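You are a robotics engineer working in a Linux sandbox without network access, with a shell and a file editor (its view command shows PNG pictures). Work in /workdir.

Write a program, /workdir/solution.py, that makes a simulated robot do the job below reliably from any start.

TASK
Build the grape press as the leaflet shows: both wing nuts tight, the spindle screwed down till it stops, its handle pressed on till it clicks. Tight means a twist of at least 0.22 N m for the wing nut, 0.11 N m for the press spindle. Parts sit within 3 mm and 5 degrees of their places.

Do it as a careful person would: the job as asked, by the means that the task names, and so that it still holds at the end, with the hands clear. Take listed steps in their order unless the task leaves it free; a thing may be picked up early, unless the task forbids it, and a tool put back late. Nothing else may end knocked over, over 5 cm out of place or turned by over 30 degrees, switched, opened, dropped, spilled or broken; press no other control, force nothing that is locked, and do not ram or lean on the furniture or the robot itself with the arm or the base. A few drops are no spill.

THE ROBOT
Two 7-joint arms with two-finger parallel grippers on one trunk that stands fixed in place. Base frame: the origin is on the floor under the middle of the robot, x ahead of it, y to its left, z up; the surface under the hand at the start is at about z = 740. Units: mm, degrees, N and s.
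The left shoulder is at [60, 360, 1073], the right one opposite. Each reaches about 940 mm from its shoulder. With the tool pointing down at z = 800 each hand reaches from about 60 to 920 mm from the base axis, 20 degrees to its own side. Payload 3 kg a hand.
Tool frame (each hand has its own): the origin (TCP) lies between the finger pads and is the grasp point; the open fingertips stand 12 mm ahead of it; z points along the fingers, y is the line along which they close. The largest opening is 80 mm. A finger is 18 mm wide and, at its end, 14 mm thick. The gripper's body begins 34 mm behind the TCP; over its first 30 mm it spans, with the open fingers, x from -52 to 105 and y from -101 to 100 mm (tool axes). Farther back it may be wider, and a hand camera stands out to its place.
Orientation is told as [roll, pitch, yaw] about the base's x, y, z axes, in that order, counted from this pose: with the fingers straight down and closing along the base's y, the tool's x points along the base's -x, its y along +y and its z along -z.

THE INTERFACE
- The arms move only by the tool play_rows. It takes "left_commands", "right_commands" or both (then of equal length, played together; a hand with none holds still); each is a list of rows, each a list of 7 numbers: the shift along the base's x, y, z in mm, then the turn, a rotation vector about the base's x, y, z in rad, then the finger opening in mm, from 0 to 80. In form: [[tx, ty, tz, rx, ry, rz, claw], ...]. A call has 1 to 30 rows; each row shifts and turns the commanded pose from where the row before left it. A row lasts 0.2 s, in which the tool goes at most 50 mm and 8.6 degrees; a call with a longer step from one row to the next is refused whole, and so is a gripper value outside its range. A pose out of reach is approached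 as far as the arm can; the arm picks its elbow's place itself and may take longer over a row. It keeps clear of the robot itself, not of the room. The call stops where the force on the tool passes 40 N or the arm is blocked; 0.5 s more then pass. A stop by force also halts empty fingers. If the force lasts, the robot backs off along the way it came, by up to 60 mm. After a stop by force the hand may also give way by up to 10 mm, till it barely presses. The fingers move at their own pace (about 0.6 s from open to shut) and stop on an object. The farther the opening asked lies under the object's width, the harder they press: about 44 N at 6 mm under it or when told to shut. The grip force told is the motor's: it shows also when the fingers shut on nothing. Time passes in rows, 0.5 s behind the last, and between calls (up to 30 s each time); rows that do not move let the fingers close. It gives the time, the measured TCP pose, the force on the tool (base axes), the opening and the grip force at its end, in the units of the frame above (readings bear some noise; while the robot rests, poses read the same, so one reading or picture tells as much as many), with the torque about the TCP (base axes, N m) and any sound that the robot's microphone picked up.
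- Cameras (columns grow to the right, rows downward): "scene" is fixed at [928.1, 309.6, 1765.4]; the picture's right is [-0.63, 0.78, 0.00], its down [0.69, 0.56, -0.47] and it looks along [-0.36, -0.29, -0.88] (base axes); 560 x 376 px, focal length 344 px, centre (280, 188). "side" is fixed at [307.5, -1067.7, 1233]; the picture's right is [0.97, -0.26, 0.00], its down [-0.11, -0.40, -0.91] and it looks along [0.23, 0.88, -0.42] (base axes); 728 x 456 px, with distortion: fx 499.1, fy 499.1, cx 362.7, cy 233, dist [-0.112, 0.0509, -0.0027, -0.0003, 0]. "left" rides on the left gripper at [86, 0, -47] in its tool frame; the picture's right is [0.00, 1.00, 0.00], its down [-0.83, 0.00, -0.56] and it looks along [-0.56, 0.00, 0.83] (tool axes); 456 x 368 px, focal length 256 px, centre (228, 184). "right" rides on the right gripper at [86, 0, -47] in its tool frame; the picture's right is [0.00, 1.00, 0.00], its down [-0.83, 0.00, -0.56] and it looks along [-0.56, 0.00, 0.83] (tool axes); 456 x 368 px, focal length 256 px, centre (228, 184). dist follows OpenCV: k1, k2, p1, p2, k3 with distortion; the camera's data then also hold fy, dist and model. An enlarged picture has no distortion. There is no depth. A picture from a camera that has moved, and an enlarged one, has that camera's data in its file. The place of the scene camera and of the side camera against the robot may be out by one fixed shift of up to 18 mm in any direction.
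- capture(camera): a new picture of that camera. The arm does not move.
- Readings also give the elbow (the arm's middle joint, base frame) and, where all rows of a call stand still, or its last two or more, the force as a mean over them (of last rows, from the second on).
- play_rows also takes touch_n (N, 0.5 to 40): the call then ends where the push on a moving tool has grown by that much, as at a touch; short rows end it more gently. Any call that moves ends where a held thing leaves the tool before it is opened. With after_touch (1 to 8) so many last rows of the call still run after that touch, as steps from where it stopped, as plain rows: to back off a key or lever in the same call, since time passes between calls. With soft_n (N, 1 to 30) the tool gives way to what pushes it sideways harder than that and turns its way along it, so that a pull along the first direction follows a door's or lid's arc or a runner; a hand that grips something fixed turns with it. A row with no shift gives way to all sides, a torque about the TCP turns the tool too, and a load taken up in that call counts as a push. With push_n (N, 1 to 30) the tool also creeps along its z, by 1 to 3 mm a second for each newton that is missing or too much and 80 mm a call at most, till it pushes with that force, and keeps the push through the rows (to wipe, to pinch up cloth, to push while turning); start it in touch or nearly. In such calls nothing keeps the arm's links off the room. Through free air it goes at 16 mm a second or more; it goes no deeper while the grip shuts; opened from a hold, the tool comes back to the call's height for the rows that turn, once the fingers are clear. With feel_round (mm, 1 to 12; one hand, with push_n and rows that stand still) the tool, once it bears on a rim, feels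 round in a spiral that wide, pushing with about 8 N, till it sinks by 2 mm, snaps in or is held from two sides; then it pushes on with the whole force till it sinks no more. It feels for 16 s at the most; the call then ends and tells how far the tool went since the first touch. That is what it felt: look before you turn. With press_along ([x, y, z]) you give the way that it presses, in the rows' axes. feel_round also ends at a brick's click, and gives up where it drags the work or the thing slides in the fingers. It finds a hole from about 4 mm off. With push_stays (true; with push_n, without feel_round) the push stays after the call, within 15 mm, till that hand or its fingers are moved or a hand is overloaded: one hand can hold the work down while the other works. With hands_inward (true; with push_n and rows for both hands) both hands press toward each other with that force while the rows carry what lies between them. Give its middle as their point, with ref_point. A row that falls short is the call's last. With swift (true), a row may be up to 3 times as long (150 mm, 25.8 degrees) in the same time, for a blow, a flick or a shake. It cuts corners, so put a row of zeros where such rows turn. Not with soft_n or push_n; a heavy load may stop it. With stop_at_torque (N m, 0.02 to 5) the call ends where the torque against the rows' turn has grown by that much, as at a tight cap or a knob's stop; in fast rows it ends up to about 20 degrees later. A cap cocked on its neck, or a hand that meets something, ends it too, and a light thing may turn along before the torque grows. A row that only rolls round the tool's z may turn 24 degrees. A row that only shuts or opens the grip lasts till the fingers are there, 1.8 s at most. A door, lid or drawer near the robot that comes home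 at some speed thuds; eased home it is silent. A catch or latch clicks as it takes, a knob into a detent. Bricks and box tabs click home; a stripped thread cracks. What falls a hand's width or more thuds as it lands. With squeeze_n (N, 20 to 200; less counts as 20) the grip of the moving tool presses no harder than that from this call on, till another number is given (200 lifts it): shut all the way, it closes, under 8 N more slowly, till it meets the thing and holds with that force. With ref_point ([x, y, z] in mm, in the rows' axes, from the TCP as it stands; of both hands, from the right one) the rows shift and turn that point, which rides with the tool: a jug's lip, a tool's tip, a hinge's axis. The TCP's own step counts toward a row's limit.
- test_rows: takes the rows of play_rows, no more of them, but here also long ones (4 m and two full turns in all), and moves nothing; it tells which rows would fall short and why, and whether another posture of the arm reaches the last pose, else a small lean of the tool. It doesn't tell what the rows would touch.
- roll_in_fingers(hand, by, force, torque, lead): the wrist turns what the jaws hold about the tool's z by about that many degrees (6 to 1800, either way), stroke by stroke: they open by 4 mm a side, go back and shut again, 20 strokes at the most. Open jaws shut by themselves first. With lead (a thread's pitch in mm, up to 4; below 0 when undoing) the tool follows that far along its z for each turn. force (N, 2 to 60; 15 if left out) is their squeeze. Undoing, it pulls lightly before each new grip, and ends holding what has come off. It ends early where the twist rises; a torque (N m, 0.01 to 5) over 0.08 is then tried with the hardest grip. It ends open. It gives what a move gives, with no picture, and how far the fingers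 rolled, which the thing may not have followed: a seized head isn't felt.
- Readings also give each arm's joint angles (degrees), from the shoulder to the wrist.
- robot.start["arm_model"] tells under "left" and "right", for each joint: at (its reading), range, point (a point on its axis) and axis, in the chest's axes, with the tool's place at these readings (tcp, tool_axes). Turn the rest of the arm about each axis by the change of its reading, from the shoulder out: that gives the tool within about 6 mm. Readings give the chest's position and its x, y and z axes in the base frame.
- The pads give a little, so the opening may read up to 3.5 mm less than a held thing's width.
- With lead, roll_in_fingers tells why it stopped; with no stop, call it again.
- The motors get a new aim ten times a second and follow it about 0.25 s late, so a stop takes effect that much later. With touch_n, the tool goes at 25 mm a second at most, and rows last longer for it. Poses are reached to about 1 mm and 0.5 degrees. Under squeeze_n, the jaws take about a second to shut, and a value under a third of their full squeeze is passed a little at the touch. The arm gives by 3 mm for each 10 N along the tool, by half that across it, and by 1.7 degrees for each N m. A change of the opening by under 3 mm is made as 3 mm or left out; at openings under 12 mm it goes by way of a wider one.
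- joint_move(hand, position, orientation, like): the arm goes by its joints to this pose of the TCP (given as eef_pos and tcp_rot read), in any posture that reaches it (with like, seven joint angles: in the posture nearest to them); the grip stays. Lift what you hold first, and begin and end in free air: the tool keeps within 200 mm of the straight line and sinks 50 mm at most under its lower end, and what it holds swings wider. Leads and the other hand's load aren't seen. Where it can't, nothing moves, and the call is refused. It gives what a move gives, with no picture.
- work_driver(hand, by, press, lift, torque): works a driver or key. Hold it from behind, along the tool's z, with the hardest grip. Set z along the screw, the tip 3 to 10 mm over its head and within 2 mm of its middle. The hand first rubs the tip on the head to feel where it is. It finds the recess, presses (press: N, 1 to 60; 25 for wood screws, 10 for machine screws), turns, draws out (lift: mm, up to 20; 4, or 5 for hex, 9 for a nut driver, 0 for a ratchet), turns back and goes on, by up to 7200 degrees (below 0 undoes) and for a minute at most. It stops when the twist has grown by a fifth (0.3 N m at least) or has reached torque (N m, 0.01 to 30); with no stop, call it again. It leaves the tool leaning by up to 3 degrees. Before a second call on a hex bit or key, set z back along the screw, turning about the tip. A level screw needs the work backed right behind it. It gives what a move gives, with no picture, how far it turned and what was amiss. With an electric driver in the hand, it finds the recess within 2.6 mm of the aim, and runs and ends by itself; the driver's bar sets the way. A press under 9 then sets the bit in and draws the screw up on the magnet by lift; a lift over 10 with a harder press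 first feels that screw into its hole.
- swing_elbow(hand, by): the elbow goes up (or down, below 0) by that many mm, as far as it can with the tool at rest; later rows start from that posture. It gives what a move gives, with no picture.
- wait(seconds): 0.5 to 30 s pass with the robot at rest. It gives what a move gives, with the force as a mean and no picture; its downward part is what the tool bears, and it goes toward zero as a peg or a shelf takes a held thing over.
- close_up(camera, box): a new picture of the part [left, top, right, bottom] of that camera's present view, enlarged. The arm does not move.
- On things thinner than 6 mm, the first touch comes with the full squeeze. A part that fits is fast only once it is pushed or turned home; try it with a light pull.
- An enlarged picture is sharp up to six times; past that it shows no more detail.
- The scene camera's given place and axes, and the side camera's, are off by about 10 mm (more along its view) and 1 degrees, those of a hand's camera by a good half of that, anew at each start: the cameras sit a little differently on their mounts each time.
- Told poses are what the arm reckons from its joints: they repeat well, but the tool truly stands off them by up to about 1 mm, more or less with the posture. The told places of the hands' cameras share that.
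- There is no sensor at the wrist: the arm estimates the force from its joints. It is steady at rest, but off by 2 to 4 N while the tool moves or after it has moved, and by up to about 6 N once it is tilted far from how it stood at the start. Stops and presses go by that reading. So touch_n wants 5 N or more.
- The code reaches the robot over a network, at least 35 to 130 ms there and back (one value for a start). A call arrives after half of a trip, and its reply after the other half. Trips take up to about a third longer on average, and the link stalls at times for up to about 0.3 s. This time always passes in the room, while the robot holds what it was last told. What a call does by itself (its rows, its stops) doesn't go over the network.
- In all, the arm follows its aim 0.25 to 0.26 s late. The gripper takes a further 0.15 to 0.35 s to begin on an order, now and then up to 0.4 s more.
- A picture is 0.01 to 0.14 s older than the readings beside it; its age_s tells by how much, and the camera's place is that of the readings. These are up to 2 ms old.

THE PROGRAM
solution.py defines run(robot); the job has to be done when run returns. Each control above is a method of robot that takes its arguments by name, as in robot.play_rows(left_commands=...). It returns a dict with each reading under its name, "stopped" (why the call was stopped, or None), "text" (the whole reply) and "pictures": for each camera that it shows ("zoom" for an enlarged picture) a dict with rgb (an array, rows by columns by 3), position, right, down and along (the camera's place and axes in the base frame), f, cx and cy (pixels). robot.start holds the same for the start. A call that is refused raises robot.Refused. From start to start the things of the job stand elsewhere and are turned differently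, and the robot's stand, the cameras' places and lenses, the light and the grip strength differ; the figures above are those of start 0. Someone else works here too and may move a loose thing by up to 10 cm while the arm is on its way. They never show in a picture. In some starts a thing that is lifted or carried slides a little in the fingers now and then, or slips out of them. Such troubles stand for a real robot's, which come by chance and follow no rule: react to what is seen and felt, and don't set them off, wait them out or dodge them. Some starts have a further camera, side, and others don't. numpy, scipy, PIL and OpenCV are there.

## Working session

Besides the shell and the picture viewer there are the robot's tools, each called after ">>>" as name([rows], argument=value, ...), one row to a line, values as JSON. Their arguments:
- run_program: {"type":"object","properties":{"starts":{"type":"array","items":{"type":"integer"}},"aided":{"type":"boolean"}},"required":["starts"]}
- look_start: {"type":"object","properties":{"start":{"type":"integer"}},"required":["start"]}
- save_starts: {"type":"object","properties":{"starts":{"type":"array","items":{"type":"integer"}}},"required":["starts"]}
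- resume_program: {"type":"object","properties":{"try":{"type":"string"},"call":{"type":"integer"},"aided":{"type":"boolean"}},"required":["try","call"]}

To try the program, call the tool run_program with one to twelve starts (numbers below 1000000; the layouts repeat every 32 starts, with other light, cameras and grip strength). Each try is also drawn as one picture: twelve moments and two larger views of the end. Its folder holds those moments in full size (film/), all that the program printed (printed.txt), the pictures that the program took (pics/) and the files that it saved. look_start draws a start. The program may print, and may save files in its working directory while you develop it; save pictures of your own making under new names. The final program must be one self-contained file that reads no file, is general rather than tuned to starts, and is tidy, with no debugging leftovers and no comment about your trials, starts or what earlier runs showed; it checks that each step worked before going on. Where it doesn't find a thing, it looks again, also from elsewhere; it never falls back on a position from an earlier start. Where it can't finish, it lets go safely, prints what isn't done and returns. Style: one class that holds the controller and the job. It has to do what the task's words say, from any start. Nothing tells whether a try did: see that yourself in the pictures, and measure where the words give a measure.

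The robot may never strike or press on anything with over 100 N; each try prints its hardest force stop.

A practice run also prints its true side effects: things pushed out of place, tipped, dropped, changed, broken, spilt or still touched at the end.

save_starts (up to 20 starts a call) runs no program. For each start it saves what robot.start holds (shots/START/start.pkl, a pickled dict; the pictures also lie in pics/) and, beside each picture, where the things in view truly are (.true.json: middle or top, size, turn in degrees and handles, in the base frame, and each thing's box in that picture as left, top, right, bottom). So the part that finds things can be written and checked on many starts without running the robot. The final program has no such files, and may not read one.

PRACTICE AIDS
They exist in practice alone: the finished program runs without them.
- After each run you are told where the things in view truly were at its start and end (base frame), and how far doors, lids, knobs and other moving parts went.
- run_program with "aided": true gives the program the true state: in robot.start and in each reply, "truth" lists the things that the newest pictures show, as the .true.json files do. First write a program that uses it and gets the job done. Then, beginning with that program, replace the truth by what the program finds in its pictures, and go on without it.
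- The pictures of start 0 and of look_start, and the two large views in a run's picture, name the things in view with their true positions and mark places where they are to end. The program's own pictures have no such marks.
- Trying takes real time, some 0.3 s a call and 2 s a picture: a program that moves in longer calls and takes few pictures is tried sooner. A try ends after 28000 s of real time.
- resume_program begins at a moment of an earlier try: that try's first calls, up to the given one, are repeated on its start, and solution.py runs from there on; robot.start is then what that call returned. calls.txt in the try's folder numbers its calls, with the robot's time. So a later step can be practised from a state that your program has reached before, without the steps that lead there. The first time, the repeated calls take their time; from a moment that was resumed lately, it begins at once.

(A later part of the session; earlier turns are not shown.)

```bash
cd /workdir; cat src/a_geom.py src/b_shapes.py
```

```text
from functools import cache
from types import SimpleNamespace as Item

import cv2
import numpy as np
from scipy import ndimage
from scipy.spatial import ConvexHull, cKDTree
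from scipy.spatial.transform import Rotation

# Rigid frames are 4 x 4 matrices; lengths are in mm, angles in degrees.


def shift(x, y=0.0, z=0.0):
    frame = np.eye(4)
    frame[:3, 3] = x if np.ndim(x) else (x, y, z)
    return frame


def spin(rotvec):
    frame = np.eye(4)
    frame[:3, :3] = Rotation.from_rotvec(rotvec).as_matrix()
    return frame


def turn(axis, degrees):
    return spin(np.radians(degrees) * np.eye(3)["xyz".index(axis)])


def inverse(frame):
    back = np.eye(4)
    back[:3, :3] = frame[:3, :3].T
    back[:3, 3] = -frame[:3, :3].T @ frame[:3, 3]
    return back


def carry(frame, points):
    return np.asarray(points, float) @ frame[:3, :3].T + frame[:3, 3]


def rotvec_of(frame):
    return Rotation.from_matrix(frame[:3, :3]).as_rotvec()


def angle_between(a, b):
    return np.degrees(np.linalg.norm(rotvec_of(a @ inverse(b))))


def gap_between(a, b):
    return np.linalg.norm(a[:3, 3] - b[:3, 3])


def tilt_of(frame):
    return np.degrees(np.arccos(np.clip(frame[2, 2], -1, 1)))


def heading(vector):
    return np.degrees(np.arctan2(vector[1], vector[0]))


def unit(vectors):
    vectors = np.asarray(vectors, float)
    return vectors / np.sqrt(np.einsum("...i,...i", vectors, vectors) + 1e-18)[..., None]


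def wrap(degrees, period=360.0):
    return (degrees + period / 2) % period - period / 2


def nudged(frame, change, pivot):
    """The frame shifted by change[:3] and turned by change[3:] (rad) about a point."""
    return shift(pivot + change[:3]) @ spin(change[3:]) @ shift(-pivot) @ frame


# Shapes are unions of convex solids.  They carry samples of the edges that a camera can
# see (place, direction and the normals of the two faces that meet there).


def edge_samples(start, end, normal_a, normal_b, spacing, soft=False, lift=0.0):
    start, end = np.asarray(start, float), np.asarray(end, float)
    length = np.linalg.norm(end - start)
    count = max(1, round(length / spacing))
    rows = np.empty((count, 15))
    rows[:, 0:3] = start + ((np.arange(count) + 0.5) / count)[:, None] * (end - start)
    rows[:, 3:] = *unit(end - start), *unit(normal_a), *unit(normal_b), soft, lift, length / count
    return rows


def solid(points, paint, spacing=3.0, drawn=True):
    hull = ConvexHull(points)
    planes = hull.equations
    edges = [np.empty((0, 15))]
    for a, neighbours in enumerate(hull.neighbors if drawn else ()):
        for b in neighbours[neighbours > a]:
            cosine = planes[a, :3] @ planes[b, :3]
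            if cosine < 0.9999:
                ends = hull.points[np.intersect1d(hull.simplices[a], hull.simplices[b])]
                edges.append(edge_samples(*ends, planes[a, :3], planes[b, :3], spacing, cosine > 0.95))
    return Item(corners=hull.points[hull.vertices], faces=hull.points[hull.simplices], paint=paint,
                planes=np.unique(np.round(planes, 4) + 0.0, axis=0), edges=np.vstack(edges))


def slab(*levels):
    """Corners of a stack of rectangles, each given as (half x, half y, z)."""
    return np.array([(i * x, j * y, z) for x, y, z in levels for i in (-1, 1) for j in (-1, 1)], float)


def lathe(*levels, sides=24):
    """Corners of a stack of circles, each given as (radius, z)."""
    angles = np.arange(sides) * 2 * np.pi / sides
    return np.vstack([np.c_[r * np.cos(angles), r * np.sin(angles), np.full(sides, z)] for r, z in levels])


def outline(corners, paint, spacing=3.0, wall=None, lift=0.0):
    """The rim of a hole in a level face; with wall, a lower rim that shows where its wall does."""
    corners = np.asarray(corners, float)
    edges = []
    for start, end in zip(corners, np.roll(corners, -1, axis=0)):
        inward = unit(corners.mean(0) - (start + end) / 2)
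        normal = (0, 0, 1) if wall is None else inward * wall + (0, 0, 1 - abs(wall))
        edges.append(edge_samples(start, end, normal, normal, spacing, lift=lift))
    return Item(corners=None, paint=paint, edges=np.vstack(edges))


def skin(pieces, spacing):
    """Points that cover the faces of the solids."""
    points = []
    for piece in pieces:
        for face in piece.faces:
            steps = int(np.linalg.norm(face - np.roll(face, 1, axis=0), axis=1).max() / spacing) + 2
            i, j = np.triu_indices(steps + 1)
            points.append(np.c_[i, j - i, steps - j] @ face / steps)
    points = np.vstack(points)
    corners = np.vstack([piece.corners for piece in pieces])
    _, first = np.unique(np.round(points / spacing), axis=0, return_index=True)
    return np.vstack([points[first], corners])


def shape(*pieces, spacing=3.0):
    solids = [piece for piece in pieces if piece.corners is not None]
    corners = np.vstack([piece.corners for piece in solids])
    middle = (corners.min(0) + corners.max(0)) / 2
    return Item(solids=solids, corners=corners, middle=middle, skin=skin(solids, spacing),
                radius=np.linalg.norm(corners - middle, axis=1).max(),
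                edges=np.vstack([piece.edges for piece in pieces]),
                paint=np.concatenate([np.full(len(piece.edges), piece.paint) for piece in pieces]),
                planes=np.vstack([piece.planes for piece in solids]),
                starts=np.cumsum([0] + [len(piece.planes) for piece in solids])[:-1])


def hidden_by(body, points, eye):
    """Which points (in the shape's frame) the shape hides from the eye."""
    normals, offsets = body.planes[:, :3], body.planes[:, 3]
    outside = points @ normals.T + offsets + 0.25
    rate = (eye - points) @ normals.T
    crossing = -outside / np.where(np.abs(rate) < 1e-6, 1e-6, rate)
    enters = np.maximum.reduceat(np.where(rate < -1e-6, crossing, 0.0), body.starts, axis=1)
    leaves = np.minimum.reduceat(np.where(rate < -1e-6, 1.0, crossing), body.starts, axis=1)
    return (np.maximum(enters, 0) < np.minimum(leaves, 1)).any(axis=1)


def depth_in(body, points):
    """How deep points (in the shape's frame) lie inside the shape; below zero outside it."""
    outside = points @ body.planes[:, :3].T + body.planes[:, 3]
    return -np.maximum.reduceat(outside, body.starts, axis=1).min(axis=1)


# The things of the job.  Each has its origin in the middle of its foot and z up.

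PAPER, OAK, RED, IRON, BROWN, STEEL, BENCH, ANY = range(8)
BENCH_Z = 740.0
ROD_Y, ROD_STEP, ROD_TOP = 98.0, 114.5, 183.0
PLATEAU_Z, SOCKET_RADIUS, SOCKET_FLOOR = 63.7, 50.0, 44.0
RACK_FLOOR = 12.0


def base_shape():
    pieces = [solid(slab((59.7, 119.8, 16.5), (59.7, 119.8, 34.5)), OAK, 5),
              solid(lathe((72, 34.5), (81, 44), (81, 53)), RED, drawn=False),
              solid(lathe((67.8, 44), (67.8, PLATEAU_Z), sides=8), RED, drawn=False),
              solid(slab((4, 5, 27), (4, 5, 40)) + (-108, 0, 0), RED, drawn=False),
              solid(slab((16, 5, 37), (16, 5, 47)) + (-94, 0, 0), RED, drawn=False),
              outline(lathe((81, 53.3), sides=64), RED, 5), outline(lathe((76.9, 53.3), sides=64), RED, 5),
              outline(lathe((67.8, PLATEAU_Z), sides=8), RED)]
    for side in (-1, 1):
        rod = (0, side * ROD_Y, 0)
        pieces += [solid(slab((84.7, 19.7, 0), (84.7, 19.7, 16.5)) + (0, side * 90, 0), OAK, 5),
                   solid(lathe((8, 34.5), (8, ROD_STEP)) + rod, ANY),
                   solid(lathe((4, ROD_STEP), (4, ROD_TOP - 1.4), (2.8, ROD_TOP)) + rod, ANY, 2)]
    mouth = slab((8.3, 16.3, PLATEAU_Z))[[0, 1, 3, 2]] + (SOCKET_RADIUS, 0, 0)
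    return shape(*pieces, *[outline(carry(turn("z", 22.5 + 45 * k), mouth), RED) for k in range(8)], spacing=4)


def hoop_shape():
    segment = lathe((55.8, 0), (55.8, 16), (60, 0), (60, 16), sides=30).reshape(4, 30, 3)[:, :2].reshape(-1, 3)
    pieces = [solid(carry(turn("z", 12 * k), segment), IRON, drawn=False) for k in range(30)]
    for radius, outward in ((59.9, 1), (55.8, -1)):
        for z, up in ((0.2, -1), (15.8, 1)):
            ring = lathe((radius, z), sides=96)
            edges = [edge_samples(a, b, (0, 0, up), outward * (a + b) * (1, 1, 0), 4)
                     for a, b in zip(ring, np.roll(ring, -1, axis=0))]
            pieces.append(Item(corners=None, paint=IRON, edges=np.vstack(edges)))
    return shape(*pieces, *[solid(slab((4, 11.8, 0.5), (4, 11.8, 15.2)) + (0, side * 70, 0), IRON, 2) for side in (-1, 1)])


def nut_shape():
    wing = [(7, 1.5), (13.7, 4.5), (19.1, 11.2), (19.1, 17.9), (15.1, 21.1), (10.8, 19), (6.5, 11)]
    return shape(solid(lathe((9, 0), (7.5, 12)), STEEL, 1.5), outline(lathe((4.3, 12)), STEEL),
                 *[solid([(side * x, y, z) for x, z in wing for y in (-2, 2)], STEEL, 1.5) for side in (-1, 1)], spacing=2)


def handle_shape():
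    pieces = [solid(lathe((12, 0), (12, 18), (10, 20)), RED, 2)]
    for side in (-1, 1):
        arm = shift(0, 0, 11.7) @ turn("y", 90 * side)
        pieces += [solid(carry(arm, lathe((3.8, 10), (3.8, 42))), RED, 2),
                   solid(carry(arm, lathe((3.8, 42), (7, 45), (7, 52), (3.8, 55))), RED, 2)]
    return shape(*pieces)


def leaflet_shape():
    sheet = carry(turn("y", 29), slab((0.6, 210, 0), (0.6, 210, 300)))
    behind = [(x, y, z) for x, z in ((2, 0), (190, 0), (147, 261)) for y in (-209, 209)]
    return shape(solid(sheet, PAPER, 10), solid(behind, PAPER, drawn=False), spacing=8)


SHAPES = {
    "base": base_shape(),
    "leaflet": leaflet_shape(),
    "rack": shape(solid(slab((98, 63, 0), (98, 63, RACK_FLOOR)), BROWN, 5),
                  *[solid(slab((99, 5, RACK_FLOOR), (99, 5, 27.5)) + (0, y, 0), BROWN, 5) for y in (-53, -27, 27, 53)], spacing=4),
    "stand": shape(solid(slab((34.8, 34.8, 0), (34.8, 34.8, 12.2)), BROWN), solid(lathe((14, 12.2), (14, 39.5)), BROWN, 2),
                   outline(lathe((8.9, 39.5)), BROWN), outline(lathe((7.5, 38)), BROWN, wall=0.5, lift=1.5)),
    "stave": shape(solid(slab((13.6, 5.6, 0), (15, 7, 1.4), (15, 7, 79)), OAK, 2),
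                   solid(slab((15, 3, 79), (15, 3, 90), (12, 1.4, 95)), OAK, 2)),
    "ram": shape(solid(lathe((39, 0), (41, 2), (41, 12), sides=40), OAK), solid(lathe((16, 12), (11, 22)), OAK),
                 solid(lathe((11, 22), (11, 74)), OAK), solid(lathe((12, 74), (12, 82)), STEEL)),
    "hoop": hoop_shape(),
    "sleeve": shape(solid(lathe((10.5, 0), (11.5, 1), (11.5, 35), (10.5, 36)), RED, 2), outline(lathe((5.8, 36)), RED),
                    outline(lathe((4.6, 34.8)), RED, wall=0.5, lift=1.2)),
    "beam": shape(solid(slab((116, 17, 0), (116, 17, 18)), OAK), solid(lathe((13.2, 18), (13.2, 24)), ANY),
                  outline(lathe((8.8, 24)), ANY), *[outline(lathe((4.7, 18)) + (x, 0, 0), ANY) for x in (-ROD_Y, ROD_Y)]),
    "nut": nut_shape(),
    "spindle": shape(solid(lathe((6.7, 0), (6.7, 58)), STEEL, 2), solid(lathe((13.5, 58), (13.5, 74)), STEEL, 2),
                     solid(lathe((5, 74), (5, 86)), STEEL, 2)),
    "handle": handle_shape(),
}
COUNTS = {"stave": 8, "sleeve": 2, "nut": 2}
FIXTURES = ("base", "leaflet", "rack", "stand")
```

```bash
cd /workdir/tmp; cat det.py loadS.py; (OMP_NUM_THREADS=1 timeout 550 python det.py 12 14 15 17 18 19 > det_a.txt 2>&1 &) ; (OMP_NUM_THREADS=1 timeout 550 python det.py 22 25 26 27 28 30 > det_b.txt 2>&1 &)
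```

```text
from loadS import *
ALL=[k for k in SHAPES if k not in('base','leaflet') for _ in range(COUNTS.get(k,1))]
verbose=P.VERBOSE='-v' in sys.argv
def log(paint,seed,val,proofs): print('  ',paint,seed.round(),'%.2f'%val,' '.join('%s%s:%.2f'%(p.kind,'' if p.resting else '*',p.score) for p in proofs))
for n in [int(a) for a in sys.argv[1:] if a[0]!='-']:
    V,base=prep(n); T=truth(n); t=time.time()
    B=base['left']; known=[Item(kind='base',frame=B)]
    bench=b=bench_top(V,B)
    low=np.r_[b.min(0),BENCH_Z]; high=np.r_[b.max(0),BENCH_Z+108]
    L=find_leaflet(V,B); known+=L
    F=find_things(V,ALL,known,bench,low,high,log if verbose else None)
    pickle.dump((known+F,bench),open(f'/workdir/data/found{n}.pkl','wb'))
    s=''.join('le:%.2f'%l.score for l in L); left=list(ALL)
    for f in F:
        left.remove(f.kind); c=[x for x in T if x.kind==f.kind]
        if not c: s+=' %s:%.2f'%(f.kind[:2],f.score)+(show(inverse(B)@f.frame) if f.kind=='leaflet' else ''); continue
        m=middle_of(f); x=min(c,key=lambda x:np.linalg.norm(x.centre-m)); e=np.linalg.norm(x.centre-m); dt=abs(min(tilt_of(f.frame),180-tilt_of(f.frame))-x.tilt)
        if e>2.5 or dt>4 or f.score<PROOF[f.kind]+.06: s+=' [%s%s %.2f e%.1f t%d/%d]'%(f.kind,'' if f.resting else '*',f.score,e,tilt_of(f.frame),x.tilt)
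    print(n,'%.0fs'%(time.time()-t),(b-B[:2,3]).round().ravel(),s,'MISSING %s'%left if left else '',flush=True)
import sys; sys.path.insert(0,'/workdir')
from dev import *
from press import *
import time,json
def truth(n):
    T={}
    for c in('scene','left','right','side'):
        f=f'/workdir/shots/{n}/pics/000_{c}.true.json'
        if os.path.exists(f):
            for t in json.load(open(f))['things']: T[tuple(t['centre'])]=t
    names={'oak stave':'stave','wooden ram':'ram','iron hoop':'hoop','spacer sleeve':'sleeve','oak crossbeam':'beam','wing nut':'nut','press spindle':'spindle','cross handle':'handle'}
    return [Item(kind=names[t['name']],centre=np.array(t['centre']),yaw=t['yaw'],tilt=t['tilt']) for t in T.values()]
def prep(n):
    f=f'/workdir/data/prep{n}.pkl'
    if os.path.exists(f): return pickle.load(open(f,'rb'))
    S=pickle.load(open(f'/workdir/data/survey{n}.pkl','rb')); out=[]; base={}
    for h in HANDS:
        C=[v for c in S['calib'] for v in c if v.hand==h]; W=[s for s in S['stops'] if s[0].hand==h]
        tint=bench_tint([dict(rgb=v[0].rgb) for v in W])
        W=[mosaic(s[0],s[1:]) for s in W]
        for v in C+W: v.bench[1:]=tint; v.screens=[(FINGERS[s],v.tool@shift(0,s*v.gap/2,0)) for s in(-1,1)]
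        r=calibrate(C+W,shift(*S['B'][:2],740)); base[h]=r.frame
        print(n,h,show(r.frame),'%.2f'%r.score)
        out+=W+C[::2]
    pickle.dump((out,base),open(f,'wb'))
    return out,base
```

```bash
cd /workdir; cat src/c_vision.py src/d_detect.py
```

```text
# Pictures.  Colours are judged against the bench top, so that light and colour cast drop out.

THIRDS = np.full(3, 1 / 3, np.float32)


def ramp(values, low, high):
    return np.clip((values - low) / (high - low), 0, 1)


def tones(rgb):
    """Log brightness, redness and blueness of colours."""
    return cv2.transform(np.log(rgb + np.float32(6)), np.float32([THIRDS, (1, -1, 0), (0, -1, 1)]))


def smoothed(rgb, blur):
    return cv2.GaussianBlur(rgb, (0, 0), blur)


def bench_tint(pictures):
    """Redness and blueness of the bench top: the commonest bright colour."""
    pixels = np.vstack([tones(smoothed(picture["rgb"], 1.5)[::3, ::3]).reshape(-1, 3) for picture in pictures])
    pixels = pixels[pixels[:, 0] > np.percentile(pixels[:, 0], 40), 1:]
    tint = np.median(pixels, axis=0)
    for width in (0.1, 0.06, 0.04, 0.04):
        tint = np.average(pixels, 0, np.exp(-((pixels - tint) ** 2).sum(axis=1) / width ** 2 / 2) + 1e-12)
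    return tint.astype(np.float32)


def paint_likeness(paint, tone):
    """From 0 to 1, how well tones (relative to the bench top) agree with a kind of surface."""
    light, red, blue = tone[..., 0], tone[..., 1], tone[..., 2]
    if paint == RED:
        return ramp(red + 0.3 * np.clip(blue, -0.3, 0.1), 0.36, 0.52)
    if paint == OAK:
        return ramp(red, 0.08, 0.18) * ramp(-blue, 0.08, 0.18) * ramp(-red, -0.7, -0.55)
    if paint == BROWN:
        return ramp(red, 0.12, 0.22) * ramp(blue, -0.28, -0.18) * ramp(-red, -0.7, -0.55) * ramp(-light, 0.1, 0.3)
    if paint == IRON:
        return ramp(-light, 0.6, 0.95) * ramp(-red, -0.22, -0.12)
    if paint == STEEL:
        return ramp(-red, -0.16, -0.08) * ramp(blue, -0.16, -0.08)
    if paint == PAPER:
        return ramp(blue - red, 0.04, 0.1) * ramp(light, -0.6, -0.4)
    if paint == BENCH:
        return ramp(-np.hypot(red, blue), -0.14, -0.08) * ramp(light, -0.8, -0.6)
    return np.ones_like(light)


def steel_sheen(tone):
    return ramp(tone[..., 2] - tone[..., 1], 0.05, 0.11)


def make_view(picture, tint, mount):
    """A picture with its camera's frame; mount corrects the frame that the robot tells."""
    told = np.eye(4)
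    told[:3] = np.column_stack([picture[key] for key in ("right", "down", "along", "position")])
    told[:3, :3] = Rotation.from_matrix(told[:3, :3]).as_matrix()
    rgb = np.ascontiguousarray(picture["rgb"], np.uint8)
    light = np.percentile(tones(rgb[::4, ::4])[..., 0], 70)
    return Item(rgb=rgb, told=told, frame=told @ mount, f=picture["f"], bench=np.float32([light, *tint]),
                centre=np.array([picture["cx"], picture["cy"]]) - 0.5, size=np.array(rgb.shape[1::-1]), screens=[])


def project(view, points):
    """Pixels and depths of points."""
    local = (np.asarray(points) - view.frame[:3, 3]) @ view.frame[:3, :3]
    depth = np.maximum(local[..., 2], 1e-3)
    return view.centre + view.f * local[..., :2] / depth[..., None], depth


def on_level(view, pixels, z):
    """Where the rays through pixels meet the level z."""
    pixels = np.atleast_2d(pixels)
    rays = np.c_[(pixels - view.centre) / view.f, np.ones(len(pixels))] @ view.frame[:3, :3].T
    return view.frame[:3, 3] + rays * ((z - view.frame[2, 3]) / np.minimum(rays[:, 2:], -1e-3))


def in_picture(view, pixels, border=0):
    inside = (pixels >= border) & (pixels <= view.size - 1 - border)
    return inside[..., 0] & inside[..., 1]


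def unhidden(view, points, things):
    """Which points none of the things, given as (shape, frame), hides from the camera."""
    free = np.ones(len(points), bool)
    eye = view.frame[:3, 3]
    middles = np.reshape([frame[:3, :3] @ body.middle + frame[:3, 3] for body, frame in things], (-1, 3)) - eye
    beside = (middles ** 2).sum(axis=1)[:, None] - (middles @ unit(points - eye).T) ** 2
    crossed = beside < np.array([body.radius ** 2 for body, _ in things])[:, None]
    for k in np.flatnonzero(crossed.any(axis=1)):
        near, back = free & crossed[k], inverse(things[k][1])
        free[near] = ~hidden_by(things[k][0], carry(back, points[near]), carry(back, eye))
    return free


def visible_edges(view, body, frame, others, most):
    """The edge samples of a shape that a view shows, with their outward normals in the picture."""
    edges = body.edges
    sight = unit(carry(inverse(frame), view.frame[:3, 3]) - edges[:, :3])
    faces_a, faces_b = (edges[:, 6:9] * sight).sum(axis=1) > 0, (edges[:, 9:12] * sight).sum(axis=1) > 0
    rim = faces_a != faces_b
    points = carry(frame, edges[:, :3])
    pixels, depth = project(view, points)
    index = np.flatnonzero((rim | (faces_a & faces_b & (edges[:, 12] == 0))) & in_picture(view, pixels, 3))
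    share = max(1.0, len(index) / most)
    index = index[np.arange(0, len(index) - 0.5, share).astype(int)]
    probes = points[index] + edges[index, 13:14] * frame[:3, 2]
    index = index[unhidden(view, probes, [(body, frame), *others, *view.screens])]
    points, pixels, depth, edges = points[index], pixels[index], depth[index], edges[index]
    along = project(view, points + 0.1 * edges[:, 3:6] @ frame[:3, :3].T)[0] - pixels
    outward = project(view, points + 0.1 * (edges[:, 6:9] + edges[:, 9:12]) @ frame[:3, :3].T)[0] - pixels
    normals = unit(along[:, ::-1] * (1, -1))
    normals *= np.where((normals * outward).sum(axis=1) < 0, -1, 1)[:, None]
    scale = depth / view.f
    length = share * edges[:, 14] * np.minimum(np.linalg.norm(along, axis=1) * scale * 10, 1)
    return Item(points=points, pixels=pixels, normals=normals, scale=scale, rim=rim[index], paint=body.paint[index],
                length=length * np.where(rim[index], 1.0, 0.6))


def edge_candidates(view, seen, reach):
    """For each sample, the offsets (mm) and strengths of the four best edges along its normal."""
    reach_px = reach / np.median(seen.scale)
    blur = 0.9 if reach_px < 16 else 1.6 if reach_px < 40 else 3.0
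    step = blur * 0.7
    half = max(int(reach_px / step), 1) + 5
    steps = (np.arange(-half, half + 1) * step).astype(np.float32)
    line = seen.pixels[:, None] + steps[None, :, None] * seen.normals[:, None]
    aside = seen.normals[:, None, ::-1] * (1.6 * blur, -1.6 * blur)
    low = np.maximum(seen.pixels.min(axis=0) - steps[-1] - 5 * blur, 0).astype(int)
    high = (seen.pixels.max(axis=0) + steps[-1] + 5 * blur).astype(int) + 2
    picture = smoothed(view.rgb[low[1]:high[1], low[0]:high[0]], blur)
    rgb = sum(cv2.remap(picture, (line - low + k * aside).astype(np.float32), None, cv2.INTER_LINEAR,
                        borderMode=cv2.BORDER_REPLICATE) / np.float32(3) for k in (-1, 0, 1))
    change = (rgb[:, 2:] - rgb[:, :-2]) * np.exp(-np.float32([view.bench[1], 0, view.bench[2]]))
    slope = np.sqrt(np.abs(6 * (change * change) @ THIRDS - 5 * (change @ THIRDS) ** 2))
    before, peak, after = slope[:, 2:-4], slope[:, 3:-3], slope[:, 4:-2]
    contrast = peak / (rgb[:, 4:-4] @ THIRDS + 15)
    tone = tones(rgb) - view.bench
    inner, outer = tone[:, 1:-7], tone[:, 7:-1]
    strength = np.where((peak > before) & (peak >= after), contrast ** 2 / (contrast ** 2 + 0.05 ** 2), 0)
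    for paint in np.unique(seen.paint):
        strength[seen.paint == paint] *= paint_likeness(paint, inner[seen.paint == paint])
    strength *= 1 - 0.8 * steel_sheen(outer) * (seen.rim & (seen.paint == STEEL))[:, None]
    offset = steps[4:-4] + step * np.clip((after - before) / (2 * (2 * peak - before - after) + 1e-9), -0.5, 0.5)
    best = np.argsort(-strength, axis=1)[:, :4]
    return np.take_along_axis(offset, best, 1) * seen.scale[:, None], np.take_along_axis(strength, best, 1)


def edge_evidence(views, body, frame, reach, others, pivot, most):
    """Edge candidates of all views, and how each sample's offset follows a change of the
    thing's frame (six columns) and of the camera's mount (six more)."""
    parts = []
    for view in views:
        seen = visible_edges(view, body, frame, others, most)
        if len(seen.points) < 3:
            continue
        local = carry(inverse(view.frame), seen.points)
        pull = np.c_[seen.normals, -(seen.normals * local[:, :2]).sum(axis=1) / local[:, 2]]
        world = pull @ view.frame[:3, :3].T
        rates = np.c_[world, np.cross(seen.points - pivot, world), -pull, -np.cross(local, pull)]
        parts.append((*edge_candidates(view, seen, reach), rates, seen.length, seen.scale))
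    if not parts:
        return None
    return Item(**dict(zip(("offsets", "strengths", "rates", "length", "scale"), map(np.concatenate, zip(*parts)))))


def agreement(evidence, moved, width):
    """Share of the edge length that has an edge of the picture close by."""
    widths = np.hypot(width, 0.6 * evidence.scale)
    match = [strength * np.exp(-np.float32((offset - moved) / widths) ** 2 / 2)
             for offset, strength in zip(evidence.offsets.T, evidence.strengths.T)]
    return np.max(match, axis=0) @ evidence.length / evidence.length.sum()


def fit(views, body, frame, freedom, reach, others=(), pivot=None, mount_freedom=None, most=500):
    """Lays a shape's edges on the pictures' edges.  The rows of freedom are the motions that are
    allowed, each of its likely size.  Gives the frame, the agreement and the edge length seen."""
    pivot = carry(frame, body.middle) if pivot is None else pivot
    basis = np.c_[freedom, np.zeros((len(freedom), 6))]
    if mount_freedom is not None:
        basis = np.r_[basis, np.c_[np.zeros((6, 6)), np.diag(mount_freedom)]]
    cameras = [view.frame for view in views]
    state, now, dice = np.zeros(len(basis)), frame, np.random.default_rng(0)
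    stages = [reach * 0.5 ** k for k in range(6) if reach * 0.5 ** k > 1.6] + [1.4, 1.2]
    for stage, span in enumerate(stages):
        evidence = edge_evidence(views, body, now, span, others, pivot + state @ basis[:, :3], most)
        if evidence is None:
            return Item(frame=frame, score=0.0, length=0.0)
        rates = evidence.rates @ basis.T
        weight = evidence.length / 10 / (0.3 ** 2 + (0.5 * evidence.scale) ** 2)
        step = np.zeros(len(basis))
        if stage == 0 and span > 2.5:
            few = slice(None, None, len(rates) // 300 + 1)
            sample = Item(**{key: value[few] for key, value in vars(evidence).items()})
            for spread, width in ((1.0, 0.25 * span), (0.35, 0.15 * span)):
                trials = step + np.r_[np.zeros((1, len(basis))), spread * dice.normal(size=(400, len(basis)))]
                step = trials[np.argmax(agreement(sample, trials @ rates[few].T, width) - 0.004 * (trials ** 2).sum(axis=1))]
        for width in np.array([0.3, 0.25, 0.2, 0.2]) * span:
            misses = evidence.offsets - (rates @ step)[:, None]
            match = evidence.strengths * np.exp(-(misses / np.hypot(width, 0.6 * evidence.scale)[:, None]) ** 2 / 2)
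            match *= (weight / (match.sum(axis=1) + 0.25))[:, None]
            normal = rates.T @ (rates * match.sum(axis=1)[:, None]) + np.eye(len(basis))
            step = np.linalg.solve(normal, rates.T @ (match * evidence.offsets).sum(axis=1) - state)
        state = state + step
        change = state @ basis
        now = nudged(frame, change[:6], pivot)
        for view, camera in zip(views, cameras):
            view.frame = nudged(camera, np.r_[camera[:3, :3] @ change[6:9], camera[:3, :3] @ change[9:]], camera[:3, 3])
    return Item(frame=now, score=agreement(evidence, rates @ step, 0.5), length=evidence.length.sum())


def freedom(slide, lift, swivel, lean, axes=np.eye(4)):
    """Likely motions along x and y, along z, about z and about x and y of the axes (mm, degrees)."""
    sizes = np.r_[np.broadcast_to(slide, 2), lift, np.radians(np.broadcast_to(lean, 2)), np.radians(swivel)]
    return (np.kron(np.eye(2), axes[:3, :3].T) * sizes[:, None])[sizes > 0]


def mosaic(view, tiles):
    """One view of twice the size from a view and its four enlarged quarters."""
    width, height = view.size
    rgb = cv2.resize(view.rgb, None, fx=2, fy=2)
    for tile, (left, top) in zip(tiles, ((0, 0), (0, height), (width, 0), (width, height))):
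        part = rgb[top:top + height, left:left + width]
        part[:] = np.clip(tile.rgb * (part.mean(axis=(0, 1)) / tile.rgb.mean(axis=(0, 1))), 0, 255)
    return Item(**{**vars(view), "rgb": rgb, "f": 2 * view.f, "centre": 2 * view.centre + 0.5, "size": 2 * view.size})


def calibrate(views, base):
    """Fits the base's frame together with the mount of the camera that took the views, and corrects these."""
    for reach, slack in ((36, 1.0), (18, 0.6), (6, 0.3), (2, 0.15)):
        found = fit(views, SHAPES["base"], base, freedom(16 * slack, 0.7 * (reach < 3), 5 * slack, 0), reach,
                    mount_freedom=slack * np.array([5, 5, 10, 0.012, 0.012, 0.012]))
        base = found.frame
    return found


# Finding things.  For each kind of surface the views vote on a grid of cells; shapes are then
# searched for in the grid and proven by their edges.


# The least score that proves a thing of each kind.
PROOF = {"rack": 0.28, "stand": 0.33, "stave": 0.42, "ram": 0.38, "hoop": 0.38, "sleeve": 0.28,
         "beam": 0.33, "nut": 0.42, "spindle": 0.28, "handle": 0.38}
VERBOSE = False


def paint_map(view, paint, things, bench):
    """At low resolution: how much each pixel looks like the paint (0 to 255), up to which height over the
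    bench known things fill it (255 where it tells nothing), and the weight of its vote under that height."""
    scale = min(1.0, 260 / view.f)
    tone = tones(smoothed(cv2.resize(view.rgb, None, fx=scale, fy=scale, interpolation=cv2.INTER_AREA), 0.6)) - view.bench
    like = paint_likeness(paint, tone)
    if paint == STEEL:
        dark = cv2.morphologyEx(tone[..., 0].copy(), cv2.MORPH_BLACKHAT, np.ones((19, 19)))
        like *= np.maximum(0.4 * ramp(dark, 0.2, 0.4), steel_sheen(tone))
    ceiling = np.zeros(like.shape, np.uint8)
    if paint not in (OAK, PAPER, BENCH):
        coarse = np.mgrid[2:like.shape[1]:4, 2:like.shape[0]:4].T / scale
        beyond = inside_by(bench, on_level(view, coarse.reshape(-1, 2), BENCH_Z)) < 0
        ceiling = cv2.resize(np.uint8(255 * beyond).reshape(coarse.shape[:2]), like.shape[::-1], interpolation=cv2.INTER_NEAREST)
    outlines, filled = [], np.zeros_like(ceiling)
    for body, frame in [*things, *view.screens]:
        for piece in body.solids:
            corners = carry(frame, piece.corners)
            pixels, depth = project(view, corners)
            alike = piece.paint in (paint, ANY, PAPER) or paint == BROWN or (paint, piece.paint) == (STEEL, IRON)
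            if depth.min() > 5:
                outlines.append((255 if alike else min(int(corners[:, 2].max() - BENCH_Z) + 3, 254), pixels))
    for height, pixels in sorted(outlines, key=lambda entry: entry[0]):
        hull = cv2.convexHull(np.round((pixels + 0.5) * scale - 0.5).astype(np.int32))
        cv2.fillConvexPoly(filled, hull, height)
        cv2.polylines(filled, [hull], True, height, 3)
    ceiling = np.maximum(ceiling, filled)
    like = np.uint8(255 * like * (ceiling < 255))
    return np.dstack([like, ceiling, np.maximum(like, np.where(ceiling < 255, np.uint8(70), np.uint8(15)))]), scale


def paint_grid(views, paint, things, bench, low, high, pitch):
    """For the cells of a box, the share of the views in which they look like the paint."""
    size = np.maximum(np.ceil((np.subtract(high, low)) / pitch), 1).astype(int)
    origin = np.add(low, pitch / 2)
    votes, voters = np.zeros((2, *size[::-1]), np.uint16)
    for view in views:
        picture, scale = paint_map(view, paint, things, bench)
        lens = np.eye(3)
        lens[:2] = np.c_[np.eye(2) * view.f, view.centre + 0.5] * scale - [(0, 0, 0.5)] * 2
        to_pixels = lens @ (inverse(view.frame) @ shift(origin) @ np.diag([pitch, pitch, pitch, 1]))[:3]
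        for level in range(size[2]):
            plane = np.c_[to_pixels[:, :2], to_pixels[:, 3] + level * to_pixels[:, 2]]
            like, ceiling, weight = cv2.split(cv2.warpPerspective(picture, plane, size[:2], borderValue=(0, 255, 0),
                                                                  flags=cv2.INTER_NEAREST | cv2.WARP_INVERSE_MAP))
            height = int(np.clip(origin[2] + level * pitch - BENCH_Z, 0, 254))
            votes[level] += like
            voters[level] += cv2.max(weight, cv2.inRange(ceiling, 0, height))
    return Item(cells=votes / (voters + np.float32(255)), origin=origin, pitch=pitch)


def grid_values(grid, points):
    cells = (points - grid.origin) / grid.pitch
    return ndimage.map_coordinates(grid.cells, np.moveaxis(cells, -1, 0)[::-1], order=1, mode="grid-constant")


def bench_top(views, base):
    """The lowest and the highest corner (x, y) of the bench top that the base stands on."""
    low = base[:3, 3] - (500, 800, 3)
    grid = paint_grid(views, BENCH, [], None, low, low + (1100, 1600, 6), 6)
    gain, spans = grid.cells[0].T - 0.5, [slice(None), slice(None)]
    for axis in (0, 1, 0, 1):
        total = np.cumsum(gain[:, spans[1]].sum(axis=1) if axis == 0 else gain[spans[0]].sum(axis=0))
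        middle = int((base[axis, 3] - low[axis]) / grid.pitch)
        spans[axis] = slice(total[:middle].argmin() + 1, middle + total[middle:].argmax() + 1)
    return low[:2] + grid.pitch * np.array([[span.start for span in spans], [span.stop for span in spans]])


def find_leaflet(views, base):
    """The leaflet as a list of one or none, from the front of its paper-coloured footprint."""
    low = base[:3, 3] - (0, 800, 0)
    grid = paint_grid(views, PAPER, [(SHAPES["base"], base)], None, low, low + (560, 1600, 4), 4)
    y, x = np.mgrid[-60:61, -60:61] * 4.0
    best, found = 0.35, []
    for yaw in range(-40, 41):
        local = carry(turn("z", -yaw), np.dstack([x, y, 0 * x]))
        inside = np.minimum(local[..., 0], 210 - np.abs(local[..., 1]))
        kernel = np.sign(inside) * (np.abs(inside) < 18) * (local[..., 0] < 70)
        scores = cv2.filter2D(grid.cells[0], -1, kernel / (kernel > 0).sum(), borderType=cv2.BORDER_REPLICATE)
        _, score, _, cell = cv2.minMaxLoc(scores)
        if score > best:
            frame = shift(*(grid.origin[:2] + 4 * np.array(cell)), BENCH_Z) @ turn("z", yaw)
            best, found = score, [Item(kind="leaflet", frame=frame, resting=True, score=score)]
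    return found


def inside_by(bench, points):
    """How far points lie inside the bench top's edges."""
    inside = np.minimum(points[..., :2] - bench[0], bench[1] - points[..., :2])
    return np.minimum(inside[..., 0], inside[..., 1])


@cache
def probes_of(kind):
    """Points in a shape and in a shell round it, and the frames in which it can rest on a level."""
    body, dice = SHAPES[kind], np.random.default_rng(0)
    width = np.clip(body.radius / 6, 7, 30)
    points = dice.uniform(body.corners.min(0) - width, body.corners.max(0) + width, (12000, 3))
    depth = np.concatenate([depth_in(body, part) for part in np.array_split(points, 12)])
    inner, shell = points[depth > 0], points[(depth > -width) & (depth < -0.4 * width)]
    planes = np.unique(np.round(ConvexHull(body.corners).equations, 4) + 0.0, axis=0)
    heights = -(planes[:, :3] @ inner.mean(0) + planes[:, 3])
    feet = inner.mean(0) + planes[:, :3] * heights[:, None]
    rests = {}
    for plane in planes[(feet @ planes[:, :3].T + planes[:, 3]).max(axis=1) < 0.03]:
        rest = shift(0, 0, -plane[3]) @ spin(Rotation.align_vectors([(0, 0, -1)], [plane[:3]])[0].as_rotvec())
        rests.setdefault((round(tilt_of(rest) / 8), round(np.ptp(carry(rest, body.corners)[:, 2]) / 2)), rest)
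    return Item(inner=inner[:70], shell=shell[:90], rests=np.array([np.eye(4)] if kind in FIXTURES else list(rests.values())))


def search_grid(grid, kind, seeds, rest):
    """Up to three unlike frames of a shape through some seeds that fill the grid well, with their scores.
    With a rest, the shape lies so on the bench; without, anyhow."""
    body, probes, dice = SHAPES[kind], probes_of(kind), np.random.default_rng(1)
    if rest is None:
        turns = Rotation.from_quat(dice.normal(size=(1200, 4)))
    else:
        turns = Rotation.from_euler("z", dice.uniform(0, 2 * np.pi, 1200 if kind in FIXTURES else 400)) * Rotation.from_matrix(rest[:3, :3])
    places = dice.choice(seeds, len(turns)) - turns.apply(dice.choice(probes.inner, len(turns)) - body.middle)
    if rest is not None:
        places[:, 2] = BENCH_Z + carry(rest, body.middle)[2]
    points = np.vstack([probes.inner, probes.shell]) - body.middle
    weights = np.r_[np.full(len(probes.inner), 1 / len(probes.inner)), np.full(len(probes.shell), -0.7 / len(probes.shell))]

    def score():
        spots = points @ turns.as_matrix().transpose(0, 2, 1) + places[:, None]
        return grid_values(grid, spots) @ weights - 0.03 * np.maximum(BENCH_Z - spots[:, :len(probes.inner), 2].min(axis=1), 0)

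    best = np.argsort(-score())[:16 if rest is None else 6]
    for spread in (1.0, 0.8, 0.6, 0.4, 0.3, 0.2, 0.1):
        change = spread * dice.normal(size=(len(best), 14, 6)) * (1 if rest is None else (1, 1, 0, 0, 0, 1))
        change[:, 0] = 0
        change, parents = change.reshape(-1, 6), np.repeat(best, 14)
        places, turns = places[parents] + 1.6 * grid.pitch * change[:, :3], Rotation.from_rotvec(0.25 * change[:, 3:]) * turns[parents]
        scores = score()
        best = scores.reshape(-1, 14).argmax(axis=1) + 14 * np.arange(len(best))
    results = []
    for k in sorted(best, key=lambda k: -scores[k]):
        frame = shift(places[k]) @ spin(turns[k].as_rotvec()) @ shift(-body.middle)
        if all(depth_in(body, carry(inverse(other) @ frame, probes.inner)).min() < -1.3 * grid.pitch for other, _ in results):
            results.append((frame, scores[k]))
    return results[:3]


def best_views(views, points, count):
    """The views that show some points most finely."""
    def fineness(view):
        pixels, depths = project(view, points)
        return np.mean(view.f / depths * (in_picture(view, pixels) & unhidden(view, points, view.screens)))
    ranks = [fineness(view) for view in views]
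    return [views[k] for k in np.argsort(ranks)[::-1][:count] if ranks[k] > 0]


def placed(things, but=None):
    return [(SHAPES[thing.kind], thing.frame) for thing in things if thing is not but]


def middle_of(thing):
    return carry(thing.frame, SHAPES[thing.kind].middle)


def near_to(thing, points, margin):
    """Which points lie in a thing or within a margin of it."""
    body = SHAPES[thing.kind]
    near = (points - middle_of(thing)) ** 2 @ np.ones(3) < (body.radius + margin) ** 2
    for part in np.array_split(np.flatnonzero(near), near.sum() // 2000 + 1):
        near[part] = depth_in(body, carry(inverse(thing.frame), points[part])) > -margin
    return near


def prove(views, thing, reach, others, most=500):
    """The thing fitted to the edges of the views, with a score for how well they bear it out."""
    body, free = SHAPES[thing.kind], not thing.resting
    swivel = np.clip(35 * reach / body.radius, 1, 14)
    found = fit(views, body, thing.frame, freedom(reach / 2, reach / 2 * free, swivel, swivel * free), reach, others, most=most)
    return Item(kind=thing.kind, frame=found.frame, resting=thing.resting, score=found.score * min(1.0, found.length / body.radius / 6))


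def merit(thing):
    """The score, with credit for a plain rest and for explaining much."""
    return thing.score + 0.06 * thing.resting + 0.1 * np.log(SHAPES[thing.kind].radius)


def lookalikes(thing):
    """Other ways in which a thing could lie and look nearly the same."""
    changes = {"stave": [nudged(np.eye(4), np.radians([0, 0, 0, 0, 180, 0]), SHAPES["stave"].middle)],
               "beam": [shift(step) for step in (-14, -7, 7, 14)],
               "spindle": [shift(0, 0, step) for step in (-6, -3, 3, 6)]}.get(thing.kind, [])
    others = [Item(**{**vars(thing), "frame": thing.frame @ change}) for change in changes]
    for other in others * thing.resting:
        other.frame[2, 3] += BENCH_Z - carry(other.frame, SHAPES[thing.kind].corners)[:, 2].min()
    raised = [Item(kind=thing.kind, frame=shift(0, 0, RACK_FLOOR) @ other.frame, resting=False) for other in [thing, *others]]
    return others + raised * (thing.resting and thing.kind == "stave")


def guesses_at(grid, kinds, seeds):
    """Likely things through the seeds, best first."""
    guesses = [Item(kind=kind, frame=frame, resting=rest is not None, score=score) for kind in kinds
               for rest in [*probes_of(kind).rests, *[None] * (kind not in FIXTURES)]
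               for frame, score in search_grid(grid, kind, seeds, rest)]
    guesses.sort(key=lambda guess: -merit(guess) - 0.1 * (tilt_of(guess.frame) < 1))
    return [guess for guess in guesses if guess.score > max(0.15, 0.6 * guesses[0].score)][:10]


def identify(views, grid, kinds, seeds, others):
    """The thing that explains some seeds of the grid best, or None."""
    proofs = []
    for guess in guesses_at(grid, kinds, seeds):
        near = best_views(views, carry(guess.frame, probes_of(guess.kind).inner[:12]), 8)
        proofs.append((prove(near[::2], guess, 2.2 * grid.pitch, others, 120), near))
        if len(proofs) > 3 and max(proof.score for proof, _ in proofs) < 0.1:
            break
    proofs = sorted((entry for entry in proofs if entry[0].score > 0.15), key=lambda entry: -merit(entry[0]))[:3]
    proofs = [prove(near, thing, 4, others, 250) for proof, near in proofs for thing in [proof, *lookalikes(proof)]]
    print(' '.join('%s%s:%.2f'%(p.kind,'' if p.resting else '*',p.score) for p in sorted(proofs,key=merit)[::-1][:4]),end='') if VERBOSE else 0
    return max((proof for proof in proofs if proof.score > PROOF[proof.kind]), key=merit, default=None)


def find_things(views, wanted, known, bench, low, high, log=None):
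    """Looks for the wanted kinds (a list, with repeats) in a box that holds the known things too."""
    found, wanted, pitch = [], list(wanted), 3
    for paint in sorted({SHAPES[kind].solids[0].paint for kind in wanted}):
        grid = paint_grid(views, paint, placed(known + found), bench, low, high, pitch)
        cells = np.argwhere(grid.cells > 0.2)
        points = grid.origin + pitch * cells[:, ::-1]
        for thing in known + found:
            grid.cells[tuple(cells[near_to(thing, points, 2)].T)] = 0
        seeds = (ndimage.uniform_filter(grid.cells, 3) - 0.25 * ndimage.uniform_filter(grid.cells, 15))[tuple(cells.T)]
        misses = 0
        while misses < 12 and seeds.max(initial=0) > 0.2:
            kinds = sorted({kind for kind in wanted if SHAPES[kind].solids[0].paint == paint})
            if not kinds:
                break
            seed = points[seeds.argmax()]
            around = np.linalg.norm(points - seed, axis=1) < 1.5 * pitch
            thing = identify(views, grid, kinds, points[around & (seeds > 0.5 * seeds.max())], placed(known + found))
            if log: log(paint, seed, seeds.max(), [thing] if thing else [])
            seeds[np.linalg.norm(points - seed, axis=1) < 7 * pitch] = 0
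            if thing:
                found.append(thing)
                wanted.remove(thing.kind)
                grid.cells[tuple(cells[near_to(thing, points, 4)].T)] = 0
                seeds[near_to(thing, points, 14)] = 0
            else:
                misses += 1
    return found
```

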